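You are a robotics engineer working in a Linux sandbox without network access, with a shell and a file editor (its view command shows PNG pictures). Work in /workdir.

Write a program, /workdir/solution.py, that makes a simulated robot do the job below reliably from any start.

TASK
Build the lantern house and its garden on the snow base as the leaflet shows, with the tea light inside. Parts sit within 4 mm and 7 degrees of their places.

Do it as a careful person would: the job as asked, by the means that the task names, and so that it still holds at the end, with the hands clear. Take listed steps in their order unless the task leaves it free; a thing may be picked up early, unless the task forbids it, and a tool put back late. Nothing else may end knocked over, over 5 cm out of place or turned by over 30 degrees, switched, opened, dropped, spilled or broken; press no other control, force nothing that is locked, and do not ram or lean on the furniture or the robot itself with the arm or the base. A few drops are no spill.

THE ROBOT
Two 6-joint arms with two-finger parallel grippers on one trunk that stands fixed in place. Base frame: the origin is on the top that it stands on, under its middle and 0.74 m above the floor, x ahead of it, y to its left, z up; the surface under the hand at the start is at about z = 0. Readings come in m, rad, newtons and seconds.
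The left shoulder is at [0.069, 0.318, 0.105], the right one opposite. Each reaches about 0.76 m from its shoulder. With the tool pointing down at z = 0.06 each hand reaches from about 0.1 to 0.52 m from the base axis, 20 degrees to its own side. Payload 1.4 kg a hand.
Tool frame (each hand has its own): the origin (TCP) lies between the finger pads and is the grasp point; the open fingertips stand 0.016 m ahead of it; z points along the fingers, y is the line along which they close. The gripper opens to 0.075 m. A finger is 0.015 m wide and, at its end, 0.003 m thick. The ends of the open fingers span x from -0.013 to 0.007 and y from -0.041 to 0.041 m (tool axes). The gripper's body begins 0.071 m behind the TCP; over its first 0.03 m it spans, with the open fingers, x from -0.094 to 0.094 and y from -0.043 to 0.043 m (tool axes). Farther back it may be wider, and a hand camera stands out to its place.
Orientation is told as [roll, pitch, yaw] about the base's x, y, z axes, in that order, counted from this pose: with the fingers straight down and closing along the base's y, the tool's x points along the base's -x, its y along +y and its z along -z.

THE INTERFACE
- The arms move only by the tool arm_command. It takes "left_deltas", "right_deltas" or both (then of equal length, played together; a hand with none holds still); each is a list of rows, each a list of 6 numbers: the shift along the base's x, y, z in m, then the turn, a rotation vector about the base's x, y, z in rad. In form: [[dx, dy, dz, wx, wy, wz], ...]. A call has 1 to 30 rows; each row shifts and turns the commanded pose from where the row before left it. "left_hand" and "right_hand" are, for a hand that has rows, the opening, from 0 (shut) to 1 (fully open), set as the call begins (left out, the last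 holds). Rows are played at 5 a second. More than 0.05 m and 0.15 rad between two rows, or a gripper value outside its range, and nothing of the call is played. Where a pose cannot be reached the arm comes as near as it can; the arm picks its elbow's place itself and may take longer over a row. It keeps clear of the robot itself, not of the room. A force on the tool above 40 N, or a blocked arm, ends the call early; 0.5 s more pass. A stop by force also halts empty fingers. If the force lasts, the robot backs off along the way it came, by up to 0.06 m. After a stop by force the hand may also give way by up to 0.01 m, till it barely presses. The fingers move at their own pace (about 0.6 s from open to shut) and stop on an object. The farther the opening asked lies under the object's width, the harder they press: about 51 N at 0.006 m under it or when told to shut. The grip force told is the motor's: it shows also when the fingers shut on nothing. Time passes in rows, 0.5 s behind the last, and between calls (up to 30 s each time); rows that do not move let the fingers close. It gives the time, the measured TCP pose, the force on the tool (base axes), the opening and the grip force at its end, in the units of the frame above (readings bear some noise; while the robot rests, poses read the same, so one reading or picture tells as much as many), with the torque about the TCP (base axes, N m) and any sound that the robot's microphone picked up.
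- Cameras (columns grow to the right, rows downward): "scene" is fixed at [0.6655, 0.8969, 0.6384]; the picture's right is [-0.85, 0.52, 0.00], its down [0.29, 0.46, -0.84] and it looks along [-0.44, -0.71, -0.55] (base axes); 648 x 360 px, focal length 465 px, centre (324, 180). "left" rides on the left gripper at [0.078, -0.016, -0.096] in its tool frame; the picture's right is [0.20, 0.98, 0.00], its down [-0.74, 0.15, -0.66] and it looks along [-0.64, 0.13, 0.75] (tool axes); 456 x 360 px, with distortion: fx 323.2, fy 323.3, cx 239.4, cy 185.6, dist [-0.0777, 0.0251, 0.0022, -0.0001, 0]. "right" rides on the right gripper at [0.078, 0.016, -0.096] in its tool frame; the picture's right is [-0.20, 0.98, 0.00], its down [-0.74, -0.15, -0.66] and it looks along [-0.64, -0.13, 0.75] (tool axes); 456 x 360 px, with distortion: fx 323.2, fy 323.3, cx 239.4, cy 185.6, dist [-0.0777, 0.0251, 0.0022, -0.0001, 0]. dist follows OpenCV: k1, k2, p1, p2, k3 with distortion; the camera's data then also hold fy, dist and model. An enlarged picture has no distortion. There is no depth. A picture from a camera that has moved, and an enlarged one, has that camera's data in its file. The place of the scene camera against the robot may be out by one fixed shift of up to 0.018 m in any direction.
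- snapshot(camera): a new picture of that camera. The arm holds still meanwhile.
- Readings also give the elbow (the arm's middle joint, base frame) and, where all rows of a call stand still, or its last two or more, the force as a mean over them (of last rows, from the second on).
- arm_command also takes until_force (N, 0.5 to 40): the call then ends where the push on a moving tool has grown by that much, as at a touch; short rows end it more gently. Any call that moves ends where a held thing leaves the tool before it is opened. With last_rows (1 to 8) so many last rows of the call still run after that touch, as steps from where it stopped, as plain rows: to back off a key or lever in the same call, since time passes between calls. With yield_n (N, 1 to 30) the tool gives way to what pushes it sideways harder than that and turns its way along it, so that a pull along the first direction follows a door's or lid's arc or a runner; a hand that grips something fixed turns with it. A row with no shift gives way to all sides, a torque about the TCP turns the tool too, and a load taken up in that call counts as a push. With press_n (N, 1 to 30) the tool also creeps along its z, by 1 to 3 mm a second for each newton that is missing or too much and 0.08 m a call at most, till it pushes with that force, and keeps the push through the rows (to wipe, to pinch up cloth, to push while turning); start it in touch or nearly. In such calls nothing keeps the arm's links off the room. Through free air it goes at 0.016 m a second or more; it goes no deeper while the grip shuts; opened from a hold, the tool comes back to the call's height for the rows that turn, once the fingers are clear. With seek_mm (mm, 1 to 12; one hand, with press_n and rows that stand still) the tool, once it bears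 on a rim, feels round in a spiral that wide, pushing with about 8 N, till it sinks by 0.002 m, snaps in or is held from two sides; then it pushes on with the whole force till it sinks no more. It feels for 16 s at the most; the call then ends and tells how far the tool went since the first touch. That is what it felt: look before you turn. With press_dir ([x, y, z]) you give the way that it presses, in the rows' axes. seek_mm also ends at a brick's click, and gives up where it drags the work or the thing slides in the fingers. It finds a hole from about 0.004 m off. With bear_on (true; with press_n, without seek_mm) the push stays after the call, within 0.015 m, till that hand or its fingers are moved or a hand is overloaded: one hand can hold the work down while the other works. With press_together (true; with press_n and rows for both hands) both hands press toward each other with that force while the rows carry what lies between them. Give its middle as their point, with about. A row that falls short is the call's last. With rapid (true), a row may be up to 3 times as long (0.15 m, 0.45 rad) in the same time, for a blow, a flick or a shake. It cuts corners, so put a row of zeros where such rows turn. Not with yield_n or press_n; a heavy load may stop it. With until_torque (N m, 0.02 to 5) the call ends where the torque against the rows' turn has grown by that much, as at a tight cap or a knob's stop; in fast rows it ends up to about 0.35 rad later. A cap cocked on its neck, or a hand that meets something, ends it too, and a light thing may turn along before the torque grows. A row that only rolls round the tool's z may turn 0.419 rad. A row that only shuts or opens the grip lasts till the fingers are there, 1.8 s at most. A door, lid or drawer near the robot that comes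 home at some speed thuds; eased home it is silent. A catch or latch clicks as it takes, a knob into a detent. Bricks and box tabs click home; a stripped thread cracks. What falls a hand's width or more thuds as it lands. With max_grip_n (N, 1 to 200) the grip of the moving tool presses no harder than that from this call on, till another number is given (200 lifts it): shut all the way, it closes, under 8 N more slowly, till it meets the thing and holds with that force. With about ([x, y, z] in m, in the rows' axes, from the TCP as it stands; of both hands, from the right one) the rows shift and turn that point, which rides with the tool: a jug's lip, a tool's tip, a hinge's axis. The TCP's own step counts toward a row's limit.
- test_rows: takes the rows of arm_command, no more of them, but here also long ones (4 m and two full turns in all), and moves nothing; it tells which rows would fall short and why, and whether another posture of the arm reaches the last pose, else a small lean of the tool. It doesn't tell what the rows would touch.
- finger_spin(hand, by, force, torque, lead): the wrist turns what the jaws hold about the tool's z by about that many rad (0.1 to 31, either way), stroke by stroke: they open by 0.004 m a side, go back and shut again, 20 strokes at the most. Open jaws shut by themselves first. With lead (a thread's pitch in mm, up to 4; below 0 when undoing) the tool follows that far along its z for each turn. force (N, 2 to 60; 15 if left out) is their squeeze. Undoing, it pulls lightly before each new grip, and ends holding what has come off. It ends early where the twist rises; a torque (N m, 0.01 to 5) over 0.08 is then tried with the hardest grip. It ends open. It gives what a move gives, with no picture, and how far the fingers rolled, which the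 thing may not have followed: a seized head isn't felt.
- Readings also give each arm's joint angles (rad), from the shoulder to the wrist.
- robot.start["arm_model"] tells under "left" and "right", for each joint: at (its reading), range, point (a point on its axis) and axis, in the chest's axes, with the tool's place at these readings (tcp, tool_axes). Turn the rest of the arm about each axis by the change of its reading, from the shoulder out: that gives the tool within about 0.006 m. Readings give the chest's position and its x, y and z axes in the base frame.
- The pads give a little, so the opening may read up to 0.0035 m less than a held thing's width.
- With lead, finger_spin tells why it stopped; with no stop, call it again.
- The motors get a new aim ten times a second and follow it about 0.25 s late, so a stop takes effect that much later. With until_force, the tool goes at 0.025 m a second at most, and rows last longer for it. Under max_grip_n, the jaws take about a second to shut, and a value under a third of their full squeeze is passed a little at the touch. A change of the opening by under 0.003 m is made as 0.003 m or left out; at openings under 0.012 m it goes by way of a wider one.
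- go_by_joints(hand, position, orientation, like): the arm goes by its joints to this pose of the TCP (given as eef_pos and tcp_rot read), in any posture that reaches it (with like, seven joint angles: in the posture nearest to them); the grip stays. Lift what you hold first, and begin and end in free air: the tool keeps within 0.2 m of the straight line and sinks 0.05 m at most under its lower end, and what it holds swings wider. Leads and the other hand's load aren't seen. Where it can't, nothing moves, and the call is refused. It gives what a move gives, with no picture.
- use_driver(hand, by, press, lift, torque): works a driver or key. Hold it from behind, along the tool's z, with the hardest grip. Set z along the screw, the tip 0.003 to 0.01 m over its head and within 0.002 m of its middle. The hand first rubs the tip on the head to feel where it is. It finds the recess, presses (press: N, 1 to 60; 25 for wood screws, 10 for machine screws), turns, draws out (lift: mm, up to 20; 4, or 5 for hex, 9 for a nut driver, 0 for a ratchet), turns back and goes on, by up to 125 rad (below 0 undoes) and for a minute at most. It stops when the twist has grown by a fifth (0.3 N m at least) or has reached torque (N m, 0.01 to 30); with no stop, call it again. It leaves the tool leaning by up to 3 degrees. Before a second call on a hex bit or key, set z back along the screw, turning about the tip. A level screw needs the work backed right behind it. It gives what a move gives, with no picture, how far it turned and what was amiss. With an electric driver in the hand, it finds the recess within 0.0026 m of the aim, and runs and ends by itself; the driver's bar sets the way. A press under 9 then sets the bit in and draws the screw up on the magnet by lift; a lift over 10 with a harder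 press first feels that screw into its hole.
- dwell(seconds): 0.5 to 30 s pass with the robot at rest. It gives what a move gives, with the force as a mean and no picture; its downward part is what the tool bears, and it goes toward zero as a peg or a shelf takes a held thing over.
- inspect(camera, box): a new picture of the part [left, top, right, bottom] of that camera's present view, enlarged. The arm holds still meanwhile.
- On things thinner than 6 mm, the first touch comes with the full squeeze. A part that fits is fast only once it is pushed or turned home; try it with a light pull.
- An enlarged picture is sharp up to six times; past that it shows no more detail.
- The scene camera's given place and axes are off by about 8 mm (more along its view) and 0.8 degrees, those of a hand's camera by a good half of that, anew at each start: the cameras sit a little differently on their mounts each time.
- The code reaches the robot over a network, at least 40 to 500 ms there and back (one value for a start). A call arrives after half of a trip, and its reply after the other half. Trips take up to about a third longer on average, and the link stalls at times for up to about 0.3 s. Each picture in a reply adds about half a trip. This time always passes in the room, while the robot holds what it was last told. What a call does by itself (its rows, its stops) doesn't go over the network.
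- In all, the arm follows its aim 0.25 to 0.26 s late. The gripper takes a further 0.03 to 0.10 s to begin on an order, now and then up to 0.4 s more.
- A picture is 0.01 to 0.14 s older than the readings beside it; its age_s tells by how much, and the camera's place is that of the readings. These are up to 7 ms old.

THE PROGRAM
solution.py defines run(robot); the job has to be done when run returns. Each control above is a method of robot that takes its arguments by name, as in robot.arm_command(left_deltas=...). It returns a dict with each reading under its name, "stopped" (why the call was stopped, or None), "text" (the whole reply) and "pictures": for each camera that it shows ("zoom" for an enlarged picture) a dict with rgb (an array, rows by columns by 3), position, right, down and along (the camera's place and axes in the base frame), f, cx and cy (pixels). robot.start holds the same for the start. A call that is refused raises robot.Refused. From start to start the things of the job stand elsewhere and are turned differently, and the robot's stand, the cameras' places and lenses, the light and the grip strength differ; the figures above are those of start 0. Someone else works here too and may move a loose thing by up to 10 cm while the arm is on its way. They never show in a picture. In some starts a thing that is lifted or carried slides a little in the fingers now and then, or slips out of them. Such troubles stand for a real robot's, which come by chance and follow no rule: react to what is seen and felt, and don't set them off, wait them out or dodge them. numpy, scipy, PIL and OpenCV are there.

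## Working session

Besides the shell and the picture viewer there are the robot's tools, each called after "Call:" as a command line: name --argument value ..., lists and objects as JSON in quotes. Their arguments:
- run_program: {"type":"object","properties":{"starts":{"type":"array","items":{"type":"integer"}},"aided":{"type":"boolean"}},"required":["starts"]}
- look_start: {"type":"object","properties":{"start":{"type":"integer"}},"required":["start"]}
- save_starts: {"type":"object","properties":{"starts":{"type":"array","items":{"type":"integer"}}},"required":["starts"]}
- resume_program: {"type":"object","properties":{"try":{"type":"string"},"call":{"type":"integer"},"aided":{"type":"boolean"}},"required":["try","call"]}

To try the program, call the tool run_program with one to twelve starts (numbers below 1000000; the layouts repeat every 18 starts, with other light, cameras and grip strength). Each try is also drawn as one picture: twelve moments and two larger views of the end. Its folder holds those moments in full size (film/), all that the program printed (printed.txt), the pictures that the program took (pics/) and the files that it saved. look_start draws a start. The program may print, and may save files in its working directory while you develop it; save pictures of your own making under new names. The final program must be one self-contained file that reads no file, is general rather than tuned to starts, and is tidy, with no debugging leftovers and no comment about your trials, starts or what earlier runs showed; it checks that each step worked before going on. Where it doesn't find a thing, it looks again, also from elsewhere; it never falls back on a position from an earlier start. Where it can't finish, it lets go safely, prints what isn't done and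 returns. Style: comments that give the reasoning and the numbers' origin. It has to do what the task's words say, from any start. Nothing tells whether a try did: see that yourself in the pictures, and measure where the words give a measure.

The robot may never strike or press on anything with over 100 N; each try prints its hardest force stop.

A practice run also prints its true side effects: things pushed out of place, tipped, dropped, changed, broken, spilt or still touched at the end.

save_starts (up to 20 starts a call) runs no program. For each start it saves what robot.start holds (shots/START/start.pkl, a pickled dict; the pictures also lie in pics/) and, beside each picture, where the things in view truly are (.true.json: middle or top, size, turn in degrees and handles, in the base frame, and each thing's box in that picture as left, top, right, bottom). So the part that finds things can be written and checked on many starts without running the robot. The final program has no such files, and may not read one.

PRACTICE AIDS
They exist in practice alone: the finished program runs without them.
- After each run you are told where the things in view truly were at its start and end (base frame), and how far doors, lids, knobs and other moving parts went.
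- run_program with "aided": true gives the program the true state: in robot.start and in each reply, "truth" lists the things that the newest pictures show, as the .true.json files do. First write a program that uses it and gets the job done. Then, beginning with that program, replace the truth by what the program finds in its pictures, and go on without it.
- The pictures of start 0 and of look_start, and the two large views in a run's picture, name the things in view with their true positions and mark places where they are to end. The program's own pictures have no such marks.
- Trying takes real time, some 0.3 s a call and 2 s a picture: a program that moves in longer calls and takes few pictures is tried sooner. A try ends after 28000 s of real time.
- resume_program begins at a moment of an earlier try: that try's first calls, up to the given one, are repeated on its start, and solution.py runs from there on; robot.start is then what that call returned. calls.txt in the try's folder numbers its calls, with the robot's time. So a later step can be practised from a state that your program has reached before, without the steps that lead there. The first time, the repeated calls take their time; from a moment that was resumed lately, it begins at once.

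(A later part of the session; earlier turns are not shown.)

```bash
cd /workdir && ls . src dev runs | head -120 && wc -l src/*.py && cat src/a_geom.py src/b_kin.py src/f_arm.py
```

```text
.:
dev
pics
runs
shots
solution.py
src
start0

dev:
a3.py
a4.py
a5.py
a6.py
a7.py
build.sh
c1.py
common.py
core0.py
d1.py
d2.py
d3.py
draw_layouts.py
e1.py
e2.py
e3.py
e4.py
e5.py
e6.py
e7.py
exp_common.py
fake.py
jl.py
kin0.py
layouts.py
leaf.py
lg.py
lib.py
m1.py
m2.py
m3.py
m4.py
m5.py
off.py
old_solution_e5.py
p1.py
parts.py
r1.py
s1.py
s2.py
sh.py
shapes0.py
t1.py
t2.py
t3.py
t4.py
t5.py
t6.py
t7.py
tr.py
v.py
vlib.py
xlib.py

runs:
002_start0
003_start11
003_start12
003_start26
003_start8
004_start2
005_start13
006_start15
006_start17
007_start14
007_start8
008_start0
008_start1
008_start3
008_start5
009_start0
009_start11
009_start2
009_start5
010_start0
010_start1
010_start2
010_start3
010_start4
010_start5
010_start6
010_start7
010_start8
011_start10
011_start11
011_start12
011_start13
011_start14
011_start15
011_start16
011_start17
011_start9
012_start1
013_start1
014_start1

src:
a_geom.py
b_kin.py
c_solid.py
d_kit.py
d_tool.py
e_vision.py
f_arm.py
g_plan.py
h_scene.py
i_grasp.py
j_job.py
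  110 src/a_geom.py
   68 src/b_kin.py
  230 src/c_solid.py
  172 src/d_kit.py
   58 src/d_tool.py
  256 src/e_vision.py
  183 src/f_arm.py
  113 src/g_plan.py
  234 src/h_scene.py
   66 src/i_grasp.py
  110 src/j_job.py
 1600 total
import copy

import cv2
import numpy as np
from scipy.optimize import least_squares
from scipy.sparse.csgraph import dijkstra
from scipy.spatial.distance import cdist
from scipy.spatial.transform import Rotation

MM = 0.001
DEG = np.pi / 180
EX, EY, EZ = np.eye(3)
RANDOM = np.random.default_rng(0)


# ---------------------------------------------------------------- geometry

def rot(vector):
    return Rotation.from_rotvec(np.reshape(vector, (-1, 3))).as_matrix().reshape(np.shape(vector) + (3,))


def rotvec(matrix):
    return Rotation.from_matrix(matrix.reshape(-1, 3, 3)).as_rotvec().reshape(matrix.shape[:-1])


def pose(R=None, p=None):
    """4 x 4 pose(s) from rotation(s) and place(s)."""
    R = np.eye(3) if R is None else np.asarray(R, float)
    p = np.zeros(3) if p is None else np.asarray(p, float)
    T = np.zeros(np.broadcast_shapes(R.shape[:-2], p.shape[:-1]) + (4, 4))
    T[..., :3, :3], T[..., :3, 3], T[..., 3, 3] = R, p, 1
    return T


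def turn(axis, angle):
    """Pose(s) turned about coordinate axis 0, 1 or 2."""
    c, s = np.cos(angle), np.sin(angle)
    T = np.zeros(np.shape(angle) + (4, 4))
    i, j = (axis + 1) % 3, (axis + 2) % 3
    T[..., axis, axis] = T[..., 3, 3] = 1
    T[..., i, i], T[..., i, j], T[..., j, i], T[..., j, j] = c, -s, s, c
    return T


def shift(x=0.0, y=0.0, z=0.0):
    return pose(p=np.stack(np.broadcast_arrays(x, y, z), -1))


def standing(x, y, z=0.0, yaw=0.0):
    return shift(x, y, z) @ turn(2, yaw)


def inv(T):
    Rt = np.swapaxes(T[..., :3, :3], -1, -2)
    return pose(Rt, -(Rt @ T[..., :3, 3:])[..., 0])


def apply(T, points):
    """Points (n x 3) carried by one pose, or by each of a stack of poses."""
    return points @ np.swapaxes(T[..., :3, :3], -1, -2) + T[..., None, :3, 3]


def place_of(T):
    return T[..., :3, 3]


def yaw_of(T):
    return np.arctan2(T[..., 1, 0], T[..., 0, 0])


def tilt_of(T):
    return np.arccos(np.clip(T[..., 2, 2], -1, 1))


def dot(a, b):
    return np.einsum("...i,...i", a, b)


def norm(v):
    return np.sqrt(dot(v, v))


def unit(v):
    return v / np.maximum(norm(v), 1e-12)[..., None]


def wrap(angle):
    return (angle + np.pi) % (2 * np.pi) - np.pi


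def step_between(A, B):
    """Shift and turn (base axes) that lead from pose A to pose B: a row of arm_command."""
    return np.concatenate([place_of(B) - place_of(A), rotvec(B[..., :3, :3] @ np.swapaxes(A[..., :3, :3], -1, -2))], -1)


def stepped(T, step):
    step = np.asarray(step, float)
    return pose(rot(step[..., 3:]) @ T[..., :3, :3], place_of(T) + step[..., :3])


def line(A, B, length, angle):
    """Poses from just after A up to B, at most `length` and `angle` apart."""
    step = step_between(A, B)
    n = int(max(1, np.ceil(max(norm(step[:3]) / length, norm(step[3:]) / angle) - 1e-6)))
    return stepped(A, np.arange(1, n + 1)[:, None] / n * step)


def combinations(*axes):
    """Every combination of the given values, one flat array for each axis."""
    return [a.ravel() for a in np.meshgrid(*axes, indexing="ij")]


# ---------------------------------------------------------------- the arms
# Link lengths and joint ranges are those of robot.start["arm_model"], brought to the upright posture.

HANDS = ("left", "right")
SIDE = {"left": 1, "right": -1}
UPPER_ARM, FOREARM, WRIST_DROP = 0.264, (0.245, 0.06), 0.074
SHOULDER_OFFSET = 0.02
WRIST_TO_TCP = np.array([-0.044, 0.0, -0.1663])
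JOINT_LOW = np.array([-2.583, -1.536, 0.035, -1.536, 0.035, -2.059])
JOINT_HIGH = np.array([3.019, 2.059, 3.054, 1.536, 3.107, 2.059])
FINGERS_DOWN = pose(np.diag([-1.0, 1.0, -1.0]))
FULL_GAP = 0.075


def arm_foot(hand):
    return np.array([0.06, 0.3 * SIDE[hand], 0.105])


def link_frames(hand, q):
    """Frames of upper arm, forearm, wrist link and tool for joint angles q (... x 6)."""
    s = -SIDE[hand]                                      # the left arm counts three joints the other way
    upper = pose(p=arm_foot(hand)) @ turn(2, s * q[..., 0]) @ shift(x=SHOULDER_OFFSET) @ turn(1, q[..., 1])
    fore = upper @ shift(z=UPPER_ARM) @ turn(1, q[..., 2] - np.pi / 2)
    wrist = fore @ shift(FOREARM[0], 0, FOREARM[1]) @ turn(1, q[..., 3] - np.pi / 2) @ shift(z=-WRIST_DROP)
    tool = (wrist @ turn(0, -s * (q[..., 4] - np.pi / 2)) @ turn(2, -s * q[..., 5])
            @ pose(p=WRIST_TO_TCP) @ FINGERS_DOWN)
    return upper, fore, wrist, tool


def forward(hand, q):
    return link_frames(hand, q)[-1]


def inverse(hand, T):
    """Joint angles for tool pose(s) T, and how far (rad) they stay from the ends of their ranges."""
    s = -SIDE[hand]
    R = (T @ FINGERS_DOWN)[..., :3, :3]
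    w = place_of(T) - R @ WRIST_TO_TCP - arm_foot(hand)
    swing = np.arctan2(w[..., 1], w[..., 0])
    M = turn(2, -swing)[..., :3, :3] @ R
    pitch = np.arctan2(M[..., 0, 2], M[..., 2, 2])
    side = -np.arcsin(np.clip(M[..., 1, 2], -1, 1))
    roll = np.arctan2(M[..., 1, 0], M[..., 1, 1])
    x = np.hypot(w[..., 0], w[..., 1]) - SHOULDER_OFFSET + WRIST_DROP * np.sin(pitch)
    z = w[..., 2] + WRIST_DROP * np.cos(pitch)
    fore = np.hypot(*FOREARM)
    cos_bend = (x * x + z * z - UPPER_ARM ** 2 - fore ** 2) / (2 * UPPER_ARM * fore)
    bend = np.arccos(np.clip(cos_bend, -1, 1))
    q2 = np.arctan2(x, z) - np.arctan2(fore * np.sin(bend), UPPER_ARM + fore * np.cos(bend))
    q3 = bend + np.arctan2(FOREARM[1], FOREARM[0])
    q = np.stack([s * swing, q2, q3, wrap(pitch - q2 - q3 + np.pi), np.pi / 2 - s * side, -s * roll], -1)
    return q, np.where(np.abs(cos_bend) < 1, joint_room(q), -1.0)


def hand_reach(q):
    """How far out from the shoulder the elbow lies, and from the elbow the wrist's last joint."""
    pitch = q[..., 1] + q[..., 2]
    fore = FOREARM[0] * np.sin(pitch) - FOREARM[1] * np.cos(pitch) + WRIST_DROP * np.sin(pitch + q[..., 3])
    return UPPER_ARM * np.sin(q[..., 1]), fore


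def joint_room(q):
    """Distance (rad) from the joints' ends. Singular postures count as ends: a nearly straight elbow, a wrist bent
    far aside and a wrist over the foot."""
    room = np.minimum(q - JOINT_LOW, JOINT_HIGH - q).min(-1)
    return np.min([room, q[..., 2] - 0.5, 1.1 - np.abs(q[..., 4] - np.pi / 2), 10 * (sum(hand_reach(q)) - 0.02)], 0)


# ---------------------------------------------------------------- an arm as it truly stands
# The motors read each joint a few degrees off, shoulder and elbow sag with reach, and the camera sits a little off
# its mount. These fourteen errors are fitted to pictures of the fingers and of the base.

USUAL_ERRORS = np.r_[np.zeros(6), 0.04, 0.03, np.zeros(6)]
ERROR_SPREAD = np.r_[[2.2 * DEG] * 6, 0.015, 0.015, [4 * MM] * 3, [0.4 * DEG] * 3]
PLAY = np.r_[[0.6 * MM] * 3, [0.15 * DEG] * 3]           # what such a fit leaves unexplained at the camera


def camera_pose(data):
    return pose(rot(rotvec(np.stack([data["right"], data["down"], data["along"]], 1))), data["position"])


def joint_errors(errors, q):
    """True joint angles less their readings."""
    elbow, wrist = (x[..., None] for x in hand_reach(q))
    return errors[:6] + (elbow + wrist) * errors[6] * np.eye(6)[1] + wrist * errors[7] * np.eye(6)[2]


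class Sighting:
    """Where a camera saw the base from joint readings q or, without q, its own fingers."""

    def __init__(self, arm, picture, fit, q=None):
        self.arm, self.q, self.seen = arm, q, inv(picture.pose) @ fit.pose
        play = np.diag(PLAY ** 2) * (0.01 if q is None else 1)
        spread = np.linalg.inv(fit.information + np.diag(ERROR_SPREAD[8:] ** -2) / 100) + play
        self.weight = np.linalg.inv(np.linalg.cholesky(spread))

    def miss(self, errors, base):
        mount = self.arm.nominal_mount @ stepped(np.eye(4), errors[8:])
        tool = base if self.q is None else forward(self.arm.hand, self.q + joint_errors(errors, self.q))
        return self.weight @ step_between(np.eye(4), inv(tool @ mount) @ base @ inv(self.seen))


def calibrate(arms, sightings, base):
    """Fit the arms' errors to the sightings. Gives the pose of the base, which lies flat on the table."""
    def misses(x):
        errors = {arm: USUAL_ERRORS + ERROR_SPREAD * e for arm, e in zip(arms, x[3:].reshape(len(arms), -1))}
        T = standing(x[0] / 100, x[1] / 100, 0, x[2] / 30)
        each = [s.miss(errors[s.arm], T) for s in sightings]
        return np.concatenate([x[3:]] + [miss / (1 + miss @ miss / 40) ** 0.25 for miss in each])

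    first = np.r_[100 * base[:2, 3], 30 * yaw_of(base), *[(arm.errors - USUAL_ERRORS) / ERROR_SPREAD for arm in arms]]
    x = least_squares(misses, first, xtol=1e-4, ftol=1e-4).x
    for arm, e in zip(arms, x[3:].reshape(len(arms), -1)):
        arm.errors = USUAL_ERRORS + ERROR_SPREAD * e
    return standing(x[0] / 100, x[1] / 100, 0, x[2] / 30)


class Trouble(Exception):
    """A step did not work out."""


class Arm:
    """One arm. Poses and joint angles are the true ones, as far as they are known, unless they are called readings."""

    def __init__(self, robot, hand):
        self.robot, self.hand = robot, hand
        self.errors, self.doubt = USUAL_ERRORS, 0.025     # doubt: how far the hand may be from where it is thought
        self.load = None
        self.read(robot.start)
        self.command = self.reading
        self.lens = Lens(robot.start["pictures"][hand])
        self.nominal_mount = inv(self.reading) @ camera_pose(robot.start["pictures"][hand])

    def read(self, reply):
        R = Rotation.from_euler("xyz", reply[self.hand + "_tcp_rot"]).as_matrix()
        self.reading = pose(R, reply[self.hand + "_eef_pos"]) @ FINGERS_DOWN
        self.gap, self.force = reply[self.hand + "_finger_gap"], np.array(reply[self.hand + "_wrist_force"])

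    def joints_at(self, reading):
        q = inverse(self.hand, reading)[0]
        return q + joint_errors(self.errors, q)

    def readings_of(self, q):
        return q - joint_errors(self.errors, q - joint_errors(self.errors, q))

    @property
    def q(self):
        return self.joints_at(self.reading)

    @property
    def pose(self):
        return forward(self.hand, self.q)

    @property
    def mount(self):
        return self.nominal_mount @ stepped(np.eye(4), self.errors[8:])

    def reach(self, T):
        """Joint angles for tool poses, and how far they stay from their ends, be it truly or as read."""
        q, room = inverse(self.hand, T)
        return q, np.minimum(room, joint_room(self.readings_of(q)))

    def send(self, commands, **options):
        """Play the commanded poses, which are readings. Gives the reason if the robot ended the move early."""
        for first in range(0, len(commands), 30):
            batch = np.array([self.command, *commands[first:first + 30]])
            reply = self.robot.arm_command(**{self.hand + "_deltas": step_between(batch[:-1], batch[1:]).tolist()}, **options)
            self.read(reply)
            self.command = batch[-1]
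            short = [text for text in reply["text"].splitlines() if "out of reach" in text]
            if reply["stopped"] or short:
                self.command = self.reading
                return reply["stopped"] or short[0]

    def play(self, path, rest=1):
        """Go through the joint angles, one row for each, and stand still for `rest` rows."""
        commands = forward(self.hand, self.readings_of(np.array([*path] + [path[-1]] * rest)))
        first = line(self.command, commands[0], 0.045, 0.14)
        stopped = self.send([*first, *commands[1:]])
        if stopped:
            raise Trouble(f"the {self.hand} arm stopped: {stopped}")

    def glide(self, T, stride=0.008, rest=1, **options):
        """Move the tool straight to T. The command stays as far ahead of the tool as it now is."""
        path = forward(self.hand, self.readings_of(inverse(self.hand, line(self.pose, T, stride, 5 * stride))[0]))
        commands = stepped(path, step_between(self.reading, self.command))
        return self.send([*commands] + [commands[-1]] * rest, **options)

    def settle(self, T, point, within):
        """Friction leaves the joints behind their command: ask again till this point of the tool is where it should be."""
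        for _ in range(6):
            if norm(apply(T, point[None]) - apply(self.pose, point[None])) < within:
                return
            self.glide(T, 0.004)

    def set_gap(self, gap, rows=2):
        self.send([self.command] * rows, **{self.hand + "_hand": float(np.clip(gap / FULL_GAP, 0, 1))})

    def blind(self, gap):
        """The pixels that the gripper covers."""
        return self.lens.cover([apply(inv(self.mount), lump) for lump in gripper_lumps(gap)], 2)

    def look(self):
        shot = Shot(self, self.robot.snapshot(camera=self.hand)["pictures"][self.hand])
        self.reading = shot.reading
        return shot

    def balls(self, q, gap, load=None):
        """Centres and radii of the balls of the links, then the gripper, then a load: (body, pose in the tool)."""
        in_tool = tool_balls(self.hand, gap)
        if load:
            skin = load[0].skin[::len(load[0].skin) // 250 + 1, 0]
            in_tool = np.vstack([in_tool, np.insert(apply(load[1], skin), 3, 0, 1)])
        groups = LINK_BALLS + (in_tool,)
        centres = [apply(T, balls[:, :3]) for T, balls in zip(link_frames(self.hand, q), groups)]
        return np.concatenate(centres, -2), np.concatenate([balls[:, 3] for balls in groups])

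    def lumps(self):
        centres, radii = self.balls(self.q, self.gap)
        cube = np.stack(combinations(*[[-0.8, 0.8]] * 3), 1)
        return list(centres[:LINK_COUNT, None] + radii[:LINK_COUNT, None, None] * cube)

    def as_obstacles(self, margin):
        centres, radii = self.balls(self.q, self.gap)
        return [(Balls(centres[k], radii[k]), np.eye(4), margin) for k in (slice(LINK_COUNT), slice(LINK_COUNT, None))]


class Shot(Picture):
    """A picture from a hand's camera."""

    def __init__(self, arm, data):
        super().__init__(data, None)
        self.arm, self.gap = arm, arm.gap
        self.reading = camera_pose(data) @ inv(arm.nominal_mount)
        self.locate()

    def locate(self):
        self.q = self.arm.joints_at(self.reading)
        self.pose = forward(self.arm.hand, self.q) @ self.arm.mount
        self.blind = self.arm.blind(self.gap)

    def sight_fingers(self):
        """The camera may sit up to 9 mm off, which is more than a finger's thickness, so the fit starts from many places."""
        fingers, tool = finger_lines(self.gap), forward(self.arm.hand, self.q)
        self.blind = 0 * self.blind
        starts = self.pose @ shift(*combinations(*[np.linspace(-7, 7, 5) * MM] * 2)) @ inv(self.pose) @ tool
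        fits = [Fit(fingers, tool, [self], ERROR_SPREAD[8:], self.pose, (10, 8, 5, 3, 3), start=T) for T in starts]
        fit = max(fits, key=lambda fit: fit.count)
        return [Sighting(self.arm, self, fit)] if fit.support > 0.4 else []
```

```bash
cd /workdir && cat src/c_solid.py src/d_kit.py src/d_tool.py
```

```text
# ---------------------------------------------------------------- paints
# Brightness when lit, red against green and blue against green (logarithms, for a picture scaled to white), then how
# far brightness and colour stray. Measured on the things in pictures from both hands, under different lights.

WHITE = (0.05, -0.01, 0.01, 0.2, 0.05)
RED = (-0.9, 0.87, 0.05, 0.3, 0.14)
DARK_GREEN = (-1.0, -0.45, -0.23, 0.3, 0.1)
LIGHT_GREEN = (-0.75, -0.34, -0.48, 0.3, 0.09)
ORANGE = (-0.7, 0.52, -0.42, 0.35, 0.11)
GOLD = (-0.5, 0.27, -0.9, 0.35, 0.2)
AMBER = (-0.45, 0.24, -0.55, 0.3, 0.12)
BLUE = (-0.75, -0.42, 0.52, 0.35, 0.2)
SLATE = (-1.05, -0.07, 0.09, 0.3, 0.05)
BLACK = (-1.25, -0.01, 0.02, 0.3, 0.07)
WOOD = (-0.7, 0.28, -0.31, 0.3, 0.07)
BEECH = (-0.55, 0.25, -0.28, 0.3, 0.05)
OAK = (-0.5, 0.16, -0.22, 0.25, 0.05)


# ---------------------------------------------------------------- solids
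# A solid gives distances (for clearance and for what hides what), points on its skin (for colours and for carried
# things) and edges (for fitting it into a picture). An edge is a row of five vectors and a colour: its place, its
# direction, the normals of its two faces, and the way out of the solid.

def along(corners, spacing, closed=True):
    """Points spread along a polygon, and the direction of its side at each."""
    points, directions = [], []
    for a, b in zip(corners, np.roll(corners, -1, 0) if closed else corners[1:]):
        n = max(1, int(round(norm(b - a) / spacing)))
        points.append(a + ((np.arange(n) + 0.5) / n)[:, None] * (b - a))
        directions.append(np.tile(unit(b - a), (n, 1)))
    return np.vstack(points), np.vstack(directions)


def edge_rows(point, direction, face_a, face_b, out=None):
    out = face_a + face_b if out is None else out
    return np.stack(np.broadcast_arrays(point, direction, face_a, face_b, out), -2).reshape(-1, 5, 3)


def carried(T, rows):
    """Rows of one place and some directions, seen from the frame that T leads to."""
    rows = rows @ T[:3, :3].T
    rows[:, 0] += place_of(T)
    return rows


def swept(vectors, angles):
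    """Vectors turned about z by each of the angles."""
    return apply(turn(2, angles), vectors)


class Solid:
    """An outline (mm, in x and z, anticlockwise) extruded along y or, with no thickness, turned about z."""
    CELL, BORDER = 0.4 * MM, 0.02

    def __init__(self, outline, thickness=None, paint=WHITE, at=None):
        flat = np.array(outline, float) * MM
        self.corners = np.insert(flat, 1, 0, 1)
        self.half = None if thickness is None else thickness * MM / 2
        self.paint, self.at = paint, np.eye(4) if at is None else at
        self.size = np.ptp(flat, axis=0).max()
        if not self.half:
            flat = np.vstack([flat, flat[::-1] * [-1, 1]])
        self.low, self.high = flat.min(0) - self.BORDER, flat.max(0) + self.BORDER
        self.cell = max(self.CELL, self.size / 400)
        mask = np.zeros(np.ceil((self.high - self.low) / self.cell).astype(int)[::-1] + 1, np.uint8)
        cv2.fillPoly(mask, [np.round((flat - self.low) / self.cell * 16).astype(np.int32)], 1, shift=4)
        outside, inside = (cv2.distanceTransform(m, cv2.DIST_L2, cv2.DIST_MASK_PRECISE) for m in (1 - mask, mask))
        self.table = np.where(mask, 1 - inside, outside) * self.cell

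    def distance(self, points):
        """Signed distance from the solid."""
        points = (points - place_of(self.at)) @ self.at[:3, :3]
        u = points[..., 0] if self.half else np.hypot(points[..., 0], points[..., 1])
        v = points[..., 2]
        uc, vc = np.clip(u, self.low[0], self.high[0]), np.clip(v, self.low[1], self.high[1])
        d = self.table[((vc - self.low[1]) / self.cell + 0.5).astype(int), ((uc - self.low[0]) / self.cell + 0.5).astype(int)]
        d = d + 0.85 * np.hypot(u - uc, v - vc)
        if not self.half:
            return d
        e = np.abs(points[..., 1]) - self.half
        return np.minimum(np.maximum(d, e), 0) + np.hypot(np.maximum(d, 0), np.maximum(e, 0))

    def skin(self, spacing):
        """Rows of a point on the surface and the normal there, about evenly spread."""
        rim, direction = along(self.corners, spacing, closed=bool(self.half))
        rows = np.stack([rim, np.cross(EY, direction)], 1)
        if self.half:
            x, z = combinations(*(np.arange(a + spacing / 2, b, spacing) for a, b in zip(rim.min(0)[::2], rim.max(0)[::2])))
            grid = np.stack([x, 0 * x, z], -1)
            grid = grid[self.distance(apply(self.at, grid)) < 0]
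            layers = along(np.outer([-1, 1], self.half * EY), spacing, closed=False)[0]
            rows = [rows + [y, 0 * y] for y in layers]
            rows += [np.stack([grid + s * self.half * EY, 0 * grid + s * EY], 1) for s in (-1, 1)]
        else:
            rows = [swept(row, np.linspace(0, 2 * np.pi, int(2 * np.pi * row[0, 0] / spacing) + 1, endpoint=False) + k)
                    for k, row in enumerate(rows)]
        return carried(self.at, np.vstack(rows))

    def edges(self, coarseness=1):
        spacing = max(2 * MM, self.size / 45) * coarseness
        point, direction = along(self.corners, spacing, closed=bool(self.half))
        normal = np.cross(EY, direction)
        ahead = unit(np.roll(self.corners, -1, 0) - self.corners)
        behind = np.roll(ahead, 1, 0)
        convex = np.cross(ahead, behind)[:, 1] > 1e-6
        if not self.half:
            convex &= self.corners[:, 0] > 0
        corner, before, after = self.corners[convex], np.cross(EY, behind[convex]), np.cross(EY, ahead[convex])
        if self.half:
            rows = [edge_rows(point + s * self.half * EY, direction, s * EY, normal) for s in (-1, 1)]
            rows += [edge_rows(corner + y, EY, before, after)
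                     for y in along(np.outer([-1, 1], self.half * EY), spacing, closed=False)[0]]
        else:
            half_facet = coarseness * np.pi / 48
            a = np.arange(half_facet, 2 * np.pi, 2 * half_facet)
            rows = [edge_rows(swept(point, a), swept(direction, a), swept(normal, a - half_facet), swept(normal, a + half_facet)),
                    edge_rows(swept(corner, a), swept(EY[None], a), swept(before, a), swept(after, a))]
        return carried(self.at, np.vstack(rows))


class Mark:
    """A line (mm) drawn on a flat face; seen from the side of `facing`, the paint lies to its left."""

    def __init__(self, corners, facing, paint, closed=True):
        self.corners, self.facing, self.paint, self.closed = np.array(corners, float) * MM, facing, paint, closed
        self.at = np.eye(4)

    def edges(self):
        point, direction = along(self.corners, 2.5 * MM, self.closed)
        return carried(self.at, edge_rows(point, direction, self.facing, np.zeros(3), np.cross(direction, self.facing)))


class Body:
    """The shape of a thing: solids, and marks on them, in one frame. Its sketch is a coarse set of its main edges."""

    def __init__(self, *pieces):
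        self.pieces = pieces
        self.solids = [p for p in pieces if isinstance(p, Solid)]
        self.skin, self.skin_paint = painted(self.solids, [s.skin(max(4 * MM, s.size / 18)) for s in self.solids])
        self.edges, self.edge_paint = painted(pieces, [p.edges() for p in pieces])
        plain = [s for s in self.solids if s.size > 5 * MM]
        self.sketch, self.sketch_paint = painted(plain, [s.edges(coarseness=4) for s in plain])
        self.lumps, self.paints = [s.edges(coarseness=4)[:, 0] for s in plain], {s.paint for s in plain}
        self.middle = (self.edges[:, 0].min(0) + self.edges[:, 0].max(0)) / 2
        self.radius = norm(self.edges[:, 0] - self.middle).max()

    def distance(self, points):
        return np.min([np.ones(points.shape[:-1])] + [s.distance(points) for s in self.solids], 0)

    def pieces_at(self, T):
        pieces = [copy.copy(p) for p in self.pieces]
        for piece in pieces:
            piece.at = T @ piece.at
        return pieces


def painted(pieces, rows):
    """The rows of all the pieces in one array, and the paint of each row."""
    paints = np.repeat([p.paint for p in pieces], [len(r) for r in rows], 0)
    return np.vstack(rows or [np.zeros((0, 2, 3))]), paints.astype(np.float32)


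class Balls:
    """A cluster of balls that can stand in for a body as an obstacle."""

    def __init__(self, centres, radii):
        self.centres, self.radii, self.middle = centres, radii, centres.mean(0)
        self.radius = (norm(centres - self.middle) + radii).max()

    def distance(self, points):
        return (cdist(points.reshape(-1, 3), self.centres) - self.radii).min(1).reshape(points.shape[:-1])


def rectangle(x0, x1, z0, z1):
    return [(x0, z0), (x1, z0), (x1, z1), (x0, z1)]


def arc(radius, x, z, first, last, count):
    return [(x + radius * np.cos(a), z + radius * np.sin(a)) for a in np.linspace(first, last, count) * DEG]


def mirrored(right_half):
    return right_half + [(-x, z) for x, z in right_half[::-1] if x > 0]


def block(length, width, height, paint=WHITE):
    return Solid(rectangle(-length / 2, length / 2, 0, height), width, paint)


def turned(profile, paint=WHITE, at=None):
    return Solid([(0, profile[0][1])] + profile + [(0, profile[-1][1])], None, paint, at)


def rod(radius, z0, z1, paint=WHITE, at=None):
    return turned([(radius, z0), (radius, z1)], paint, at)


def clearance(centres, radii, obstacles, enough=0.04):
    """Least gap between each set of balls (k x n x 3) and the obstacles (body, pose, extra margin), up to `enough`."""
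    gaps = np.full(centres.shape[:2], float(enough))
    flat = centres.reshape(-1, 3)
    all_radii = np.tile(radii, len(centres))
    squares = (flat ** 2).sum(-1)
    for body, T, margin in obstacles:
        middle = apply(T, body.middle[None])[0]
        near = np.nonzero(squares - 2 * flat @ middle + middle @ middle < (body.radius + margin + enough + all_radii) ** 2)[0]
        if len(near):
            d = body.distance(apply(inv(T), flat[near])) - all_radii[near] - margin
            gaps.flat[near] = np.minimum(gaps.flat[near], d)
    return gaps.min(1)


def hidden(eye, points, obstacles):
    """Which of the points one of the obstacles hides from the eye."""
    length = norm(eye - points)
    ray = (eye - points) / length[:, None]
    result = np.zeros(len(points), bool)
    for body, T, _ in obstacles:
        to_middle = apply(T, body.middle[None])[0] - points
        nearest = (to_middle * ray).sum(1)
        half_chord = np.sqrt(np.maximum(body.radius ** 2 - (to_middle ** 2).sum(1) + nearest ** 2, 0))
        first, last = np.maximum(nearest - half_chord, 0), np.minimum(nearest + half_chord, length)
        k = np.nonzero((last > first) & ~result)[0]
        steps = first[k, None] + (last - first)[k, None] * np.linspace(0, 1, 40) ** 1.4
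        samples = points[k, None] + steps[..., None] * ray[k, None]
        result[k] = (body.distance(apply(inv(T), samples)) <= 0).any(1)
    return result


# ---------------------------------------------------------------- the kit
# Sizes are in mm, measured by fitting each shape to close pictures of the part; the places are the leaflet's.
# A part's origin is the middle of its foot. The base's x runs to the right and its y away from the garden path.

BASE_TOP, TAB, PEG_DEPTH = 20, 9.5, 10
WELL, WELL_RADIUS, WELL_DEPTH = (-5, 15), 19.7, 4.5
SLOTS = {"left wall": (-47.5, 15, 90), "right wall": (37.5, 15, 90), "red gable": (-5, -27, 0),
         "white gable": (-5, 57, 0), "fence": (-78, -66, 0)}
HOLES = {"star": (-98, -18), "small tree": (95, 50), "tall tree": (-98, 45), "snowman": (92, -40)}
RACK_SLOTS = {"white gable": 105, "red gable": 50, "right wall": -5, "left wall": -60, "fence": -115}
BLOCK_TOP = 16
STAR_HOLE = (35, 0)


def spot(x, y, z, yaw=0):
    return standing(x * MM, y * MM, z * MM, yaw * DEG)


def cut(x, y, length, width, top, paint):
    """The rim of a rectangular opening in a top face."""
    return Mark([(u, v, top) for u, v in rectangle(x - length / 2, x + length / 2, y - width / 2, y + width / 2)[::-1]], EZ, paint)


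def bore(x, y, radius, top, paint):
    return Mark([(u, v, top) for u, v in arc(radius, x, y, 360, 20, 18)], EZ, paint)


def ball(radius, z, paint, x=0, y=0):
    return turned(arc(radius, 0, z, -80, 80, 17 if radius > 5 else 5), paint, spot(x, y, 0))


def peg(top):
    return turned([(3, 0), (4, 1), (4, top)], WOOD)


def plate(right_half, paint, *windows):
    """A plate on its tab. Heights count from the shoulder; the windows are printed on both faces."""
    pieces = [Solid(mirrored([(25, 0), (25, TAB)] + [(x, z + TAB) for x, z in right_half]), 5, paint)]
    for x0, x1, z0, z1 in windows:
        for s in (1, -1):
            pieces.append(Mark([(s * x, -s * 2.5, z + TAB) for x, z in rectangle(x0, x1, z0, z1)[::-1]], -s * EY, paint))
    return pieces


def base_body():
    slots = [cut(x, y, *((5.4, 50.4) if yaw else (50.4, 5.4)), BASE_TOP, WHITE) for x, y, yaw in SLOTS.values()]
    holes = [bore(x, y, 4.25, BASE_TOP, WHITE) for x, y in HOLES.values()]
    path = cut(-5, -57.5, 28, 51, BASE_TOP, WHITE)
    return Body(block(260, 170, BASE_TOP), bore(*WELL, WELL_RADIUS, BASE_TOP, WHITE), path, *slots, *holes)


def fence_body():
    pickets = [p for x in (30, 15, 0) for p in ((x + 4, 8), (x + 4, 30.5), (x, 35), (x - 4, 30.5), (x - 4, 8))]
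    return Body(*plate([(36, 0), (36, 8)] + pickets[:-2], WOOD), Solid(rectangle(-36, 36, 18.5 + TAB, 24.3 + TAB), 4, WOOD))


def roof_body():
    """The ridge runs along x."""
    slopes = Solid([(0, 57.6), (57.5, 0), (60, 2.6), (0, 62.6), (-60, 2.6), (-57.5, 0)], 110, SLATE, spot(0, 0, 0, 90))
    return Body(slopes, Solid(rectangle(-55, 55, 59, 79), 18), bore(0, 0, 4.3, 79, WHITE))


def star_body():
    points = [arc((18, 7.9)[k % 2], 0, 95, 90 + 36 * k, 0, 1)[0] for k in range(10)]
    return Body(peg(89), Solid(points, 9, GOLD))


def snowman_body():
    """He looks along -y."""
    nose = turned([(2.2, 12), (0.3, 22)], ORANGE, spot(0, 0, 54.1) @ turn(0, np.pi / 2))
    coals = [ball(1.4, z, BLACK, x, y) for x, y, z in
             ((4.7, -11.5, 58.3), (-4.7, -11.5, 58.3), (0, -16.2, 20), (0, -18, 27), (0, -17, 33.8))]
    return Body(peg(11), ball(18, 27.8, WHITE), ball(13, 54.1, WHITE), rod(11.4, 42.6, 45.7, BLUE),
                turned([(3, 66), (3, 75), (2, 76)], WOOD), nose, *coals)


def leaflet_body():
    """The board leans back from y = -96 at its foot to y = 96 at its top."""
    return Body(Solid([(-96.5, 2), (-93, 0), (96.5, 263), (93, 265)], 420, WHITE, turn(2, np.pi / 2)))


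class Thing:
    """Something on the table. Its pose is kept against its `host`: the thing or the arm that bears it, if any."""

    def __init__(self, name, body, turns=1, rests=(0,), grips=(), depth=0, guises=None):
        self.name, self.body, self.grips, self.depth = name, body, grips, depth * MM
        self.printed = name == "leaflet" or name in SLOTS
        self.turns, self.guises = (turn(2, np.arange(n) * 2 * np.pi / n) for n in (turns, guises or turns))
        self.rests = np.array([shift(z=-apply(T, body.edges[:, 0])[:, 2].min()) @ T for T in turn(0, np.array(rests) * DEG)])
        self.host, self.on_host = None, None
        self.goal_host, self.on_goal_host = None, None
        self.aside = np.zeros(3)                         # it comes down off its place by so much, clear of its neighbours
        self.cargo = {}                                  # what it comes with, and where

    @property
    def pose(self):
        return self.on_host if self.host is None else self.host.pose @ self.on_host

    @pose.setter
    def pose(self, T):
        self.on_host = T if self.host is None else inv(self.host.pose) @ T

    @property
    def found(self):
        return self.on_host is not None

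    @property
    def goal(self):
        return self.goal_host.pose @ self.on_goal_host

    def put(self, host, T):
        self.host = host
        self.pose = T


ROUND = 24                                               # a round part is tried at so many turns about its axis


def grip(z, width, price=0.0, x=0, tips=8, turn_by=0):
    """The fingers close on a point (x, z) of the part, along its y unless turned, and reach `tips` beyond it."""
    return spot(x, 0, z, turn_by), width * MM, tips * MM, price


def kit():
    """The things by name, the parts in the leaflet's order.

    turns: in how many turns about its axis a part is the same. guises: in how many its outline alone is.
    rests: the tilts (degrees) at which it can rest. depth: how far it sinks into its seat.
    """
    gable = [(45, 0), (45, 65), (0, 110)]
    wall = Body(*plate([(39, 0), (39, 62.5)], RED, (4.9, 31.4, 20.5, 48.8), (-31.4, -4.9, 20.5, 48.8)))
    tea_light = Body(turned([(18, 0), (19, 1), (19, 18.3), (18, 20)]), turned([(2.8, 20), (4.5, 26), (3.2, 32), (0.5, 38)], AMBER))
    small_tree = [(16.5, 20), (16.5, 23), (9.9, 38.3), (13.1, 38.3), (5.9, 55.4), (8.5, 55.4), (1.1, 75)]
    tall_tree = [(22, 20), (22, 25), (13.3, 50), (17.5, 50), (7.85, 78), (11.3, 78), (1, 110)]
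    wall_grips = [grip(52, 5)]
    gable_grips = [grip(95, 5), grip(78, 5, 0.2), grip(62, 5, 0.5, 25)]
    things = [
        Thing("base", base_body(), guises=2),
        Thing("leaflet", leaflet_body()),
        Thing("rack", Body(block(110, 270, BLOCK_TOP, BEECH))),
        Thing("garden block", Body(block(115, 210, BLOCK_TOP, BEECH))),
        Thing("tea light", tea_light, ROUND, (0, 90), [grip(16, 38, tips=5.5)], WELL_DEPTH),
        Thing("left wall", wall, 2, (0, 90), wall_grips, TAB),
        Thing("right wall", wall, 2, (0, 90), wall_grips, TAB),
        Thing("red gable", Body(*plate(gable, RED, (-15.2, 15.2, 0.5, 47.5), (-13.2, 13.2, 55.7, 84))), 2, (0, 90), gable_grips, TAB),
        Thing("white gable", Body(*plate(gable, WHITE, (-15.2, 15.2, 33.7, 66))), 2, (0, 90), gable_grips, TAB),
        Thing("roof", roof_body(), 2, (0, 135), [grip(72, 18)], 8),
        Thing("chimney", Body(peg(11.5), rod(8.5, 11.5, 39, ORANGE), rod(10.4, 39, 42.5)), ROUND, (0, 86, 180),
              [grip(40.5, 20.8)], 11.5),
        Thing("star", star_body(), 2, (0, 90), [grip(95, 9), grip(60, 8, 1), grip(60, 8, 1.5, turn_by=90)], PEG_DEPTH),
        Thing("small tree", Body(peg(20), turned(small_tree, LIGHT_GREEN)), ROUND, (0, 102),
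              [grip(22, 33), grip(38.5, 26.2, 0.5), grip(38.5, 26.2, 2, tips=4)], PEG_DEPTH),
        Thing("tall tree", Body(peg(20), turned(tall_tree, DARK_GREEN)), ROUND, (0, 100),
              [grip(23, 44), grip(50, 35, 0.5), grip(50, 35, 2, tips=4)], PEG_DEPTH),
        Thing("snowman", snowman_body(), 1, (0, 102), [grip(27.8, 36), grip(54.1, 26, 0.5), grip(54.1, 26, 2, tips=4)],
              PEG_DEPTH, guises=ROUND),
        Thing("fence", fence_body(), 2, (0, 90), [grip(32, 5), grip(32, 5, 0.5, 15), grip(32, 5, 1, 28)], TAB),
        Thing("hat", Body(turned([(13.5, 0), (13.5, 3), (9.5, 3), (9.5, 18)], BLACK)), ROUND, (0, 105, 180), [grip(14, 19, tips=7)], 9),
    ]
    things = {thing.name: thing for thing in things}
    goals = {name: ("base", spot(x, y, BASE_TOP - TAB, yaw)) for name, (x, y, yaw) in SLOTS.items()}
    goals.update({name: ("base", spot(x, y, BASE_TOP - PEG_DEPTH)) for name, (x, y) in HOLES.items()})
    goals.update({"tea light": ("base", spot(*WELL, BASE_TOP - WELL_DEPTH)), "roof": ("base", spot(*WELL, 72.4, 90)),
                  "chimney": ("roof", spot(0, 0, 67.5)), "hat": ("snowman", spot(0, 0, 67))})
    for name, (host, T) in goals.items():
        things[name].goal_host, things[name].on_goal_host = things[host], T
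    things["red gable"].aside, things["white gable"].aside = -8 * MM * EY, 8 * MM * EY
    things["rack"].cargo = {things[name]: spot(0, y, BLOCK_TOP - TAB) for name, y in RACK_SLOTS.items()}
    things["garden block"].cargo = {things["star"]: spot(*STAR_HOLE, BLOCK_TOP - PEG_DEPTH)}
    return things


# ---------------------------------------------------------------- the gripper and the links
# A finger (mm, tool frame), measured in side views of the gripper. One edge runs straight along x = 6; the columns
# give z, the x of the slanted edge and the thickness.

FINGER = np.array([(16, -5.3, 2.6), (0, -19.5, 5.4), (-9.6, -29, 7.2), (-30, -49, 14.8), (-40, -60, 20),
                   (-58, -93, 28), (-70, -93, 30)]) * MM
FINGER_EDGE = 6 * MM
FINGERTIP = np.array([-1.5, 0, 16]) * MM                 # the middle of the pads, drawn out to the tips' level


def finger_balls():
    """Balls (x, y, z, radius) that fill the finger at +y when it is shut."""
    balls = []
    for z in np.array([14.5, 9, 2, -6, -15, -25, -36, -48, -60]) * MM:
        radius = np.interp(-z, -FINGER[:, 0], FINGER[:, 2]) / 2
        far = np.interp(radius / 2 - z, -FINGER[:, 0], FINGER[:, 1])
        count = int(np.ceil((FINGER_EDGE - far - 2 * radius) / max(0.006, 1.3 * radius))) + 1
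        balls += [(x, radius, z, radius) for x in np.linspace(far + radius, FINGER_EDGE - radius, count)]
    return np.array(balls)


FINGER_BALLS = finger_balls()
PALM_BALLS = np.array([(x, y, -0.082, 0.012) for x in np.linspace(-0.083, -0.007, 6) for y in np.linspace(-0.033, 0.033, 5)]
                      + [(-0.044, 0, z, 0.032) for z in (-0.112, -0.14, -0.17)] + [(-0.083, 0, -0.1, 0.018)])
LINK_BALLS = (np.array([(0, 0, z, 0.045) for z in np.linspace(0.05, UPPER_ARM, 5)]),
              np.array([(x, 0, 0.06, 0.045) for x in np.linspace(0.03, FOREARM[0], 6)]),
              np.array([(0, 0, 0.035, 0.04), (0.045, 0, 0, 0.04), (0.045, 0, 0.035, 0.035)]))
LINK_COUNT = sum(map(len, LINK_BALLS))


def tool_balls(hand, gap):
    """Balls that fill the gripper with its fingers `gap` apart, and the camera on its stalk."""
    finger = FINGER_BALLS + [0, gap / 2, 0, 0]
    stalk = np.linspace([-0.01, 0, -0.12, 0.008], [0.065, -0.014 * SIDE[hand], -0.11, 0.008], 7)
    camera = [(0.083, -0.017 * SIDE[hand], -0.105, 0.018)]
    return np.vstack([finger, finger * [1, -1, 1, 1], PALM_BALLS, stalk, camera])


def finger_lines(gap):
    """The edges of both fingers that the hand's own camera sees against the table."""
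    z, far, thickness = FINGER[:4].T
    outer = np.stack([0 * z + FINGER_EDGE, gap / 2 + thickness, z], 1)[::-1]
    inner = np.stack([far, 0 * z + gap / 2, z], 1)
    tip = [(FINGER_EDGE, gap / 2, z[0])]
    marks = []
    for s in (1, -1):
        marks.append(Mark((np.vstack([outer, tip]) * [1, s, 1] / MM)[::s], EX, BLACK, closed=False))
        marks.append(Mark((np.vstack([tip, inner]) * [1, s, 1] / MM)[::s], -s * EY, BLACK, closed=False))
    return Body(*marks)


def gripper_lumps(gap):
    """Corners of convex lumps that together cover what the camera sees of its own gripper."""
    rings = [[(x, gap / 2 + y, z) for x in (FINGER_EDGE, far) for y in (0, thickness)] for z, far, thickness in FINGER]
    lumps = [np.array(a + b) * [1, s, 1] for a, b in zip(rings, rings[1:]) for s in (1, -1)]
    return lumps + [np.stack(combinations([-0.094, 0.005], [-0.046, 0.046], [-0.069, -0.08]), 1)]
```

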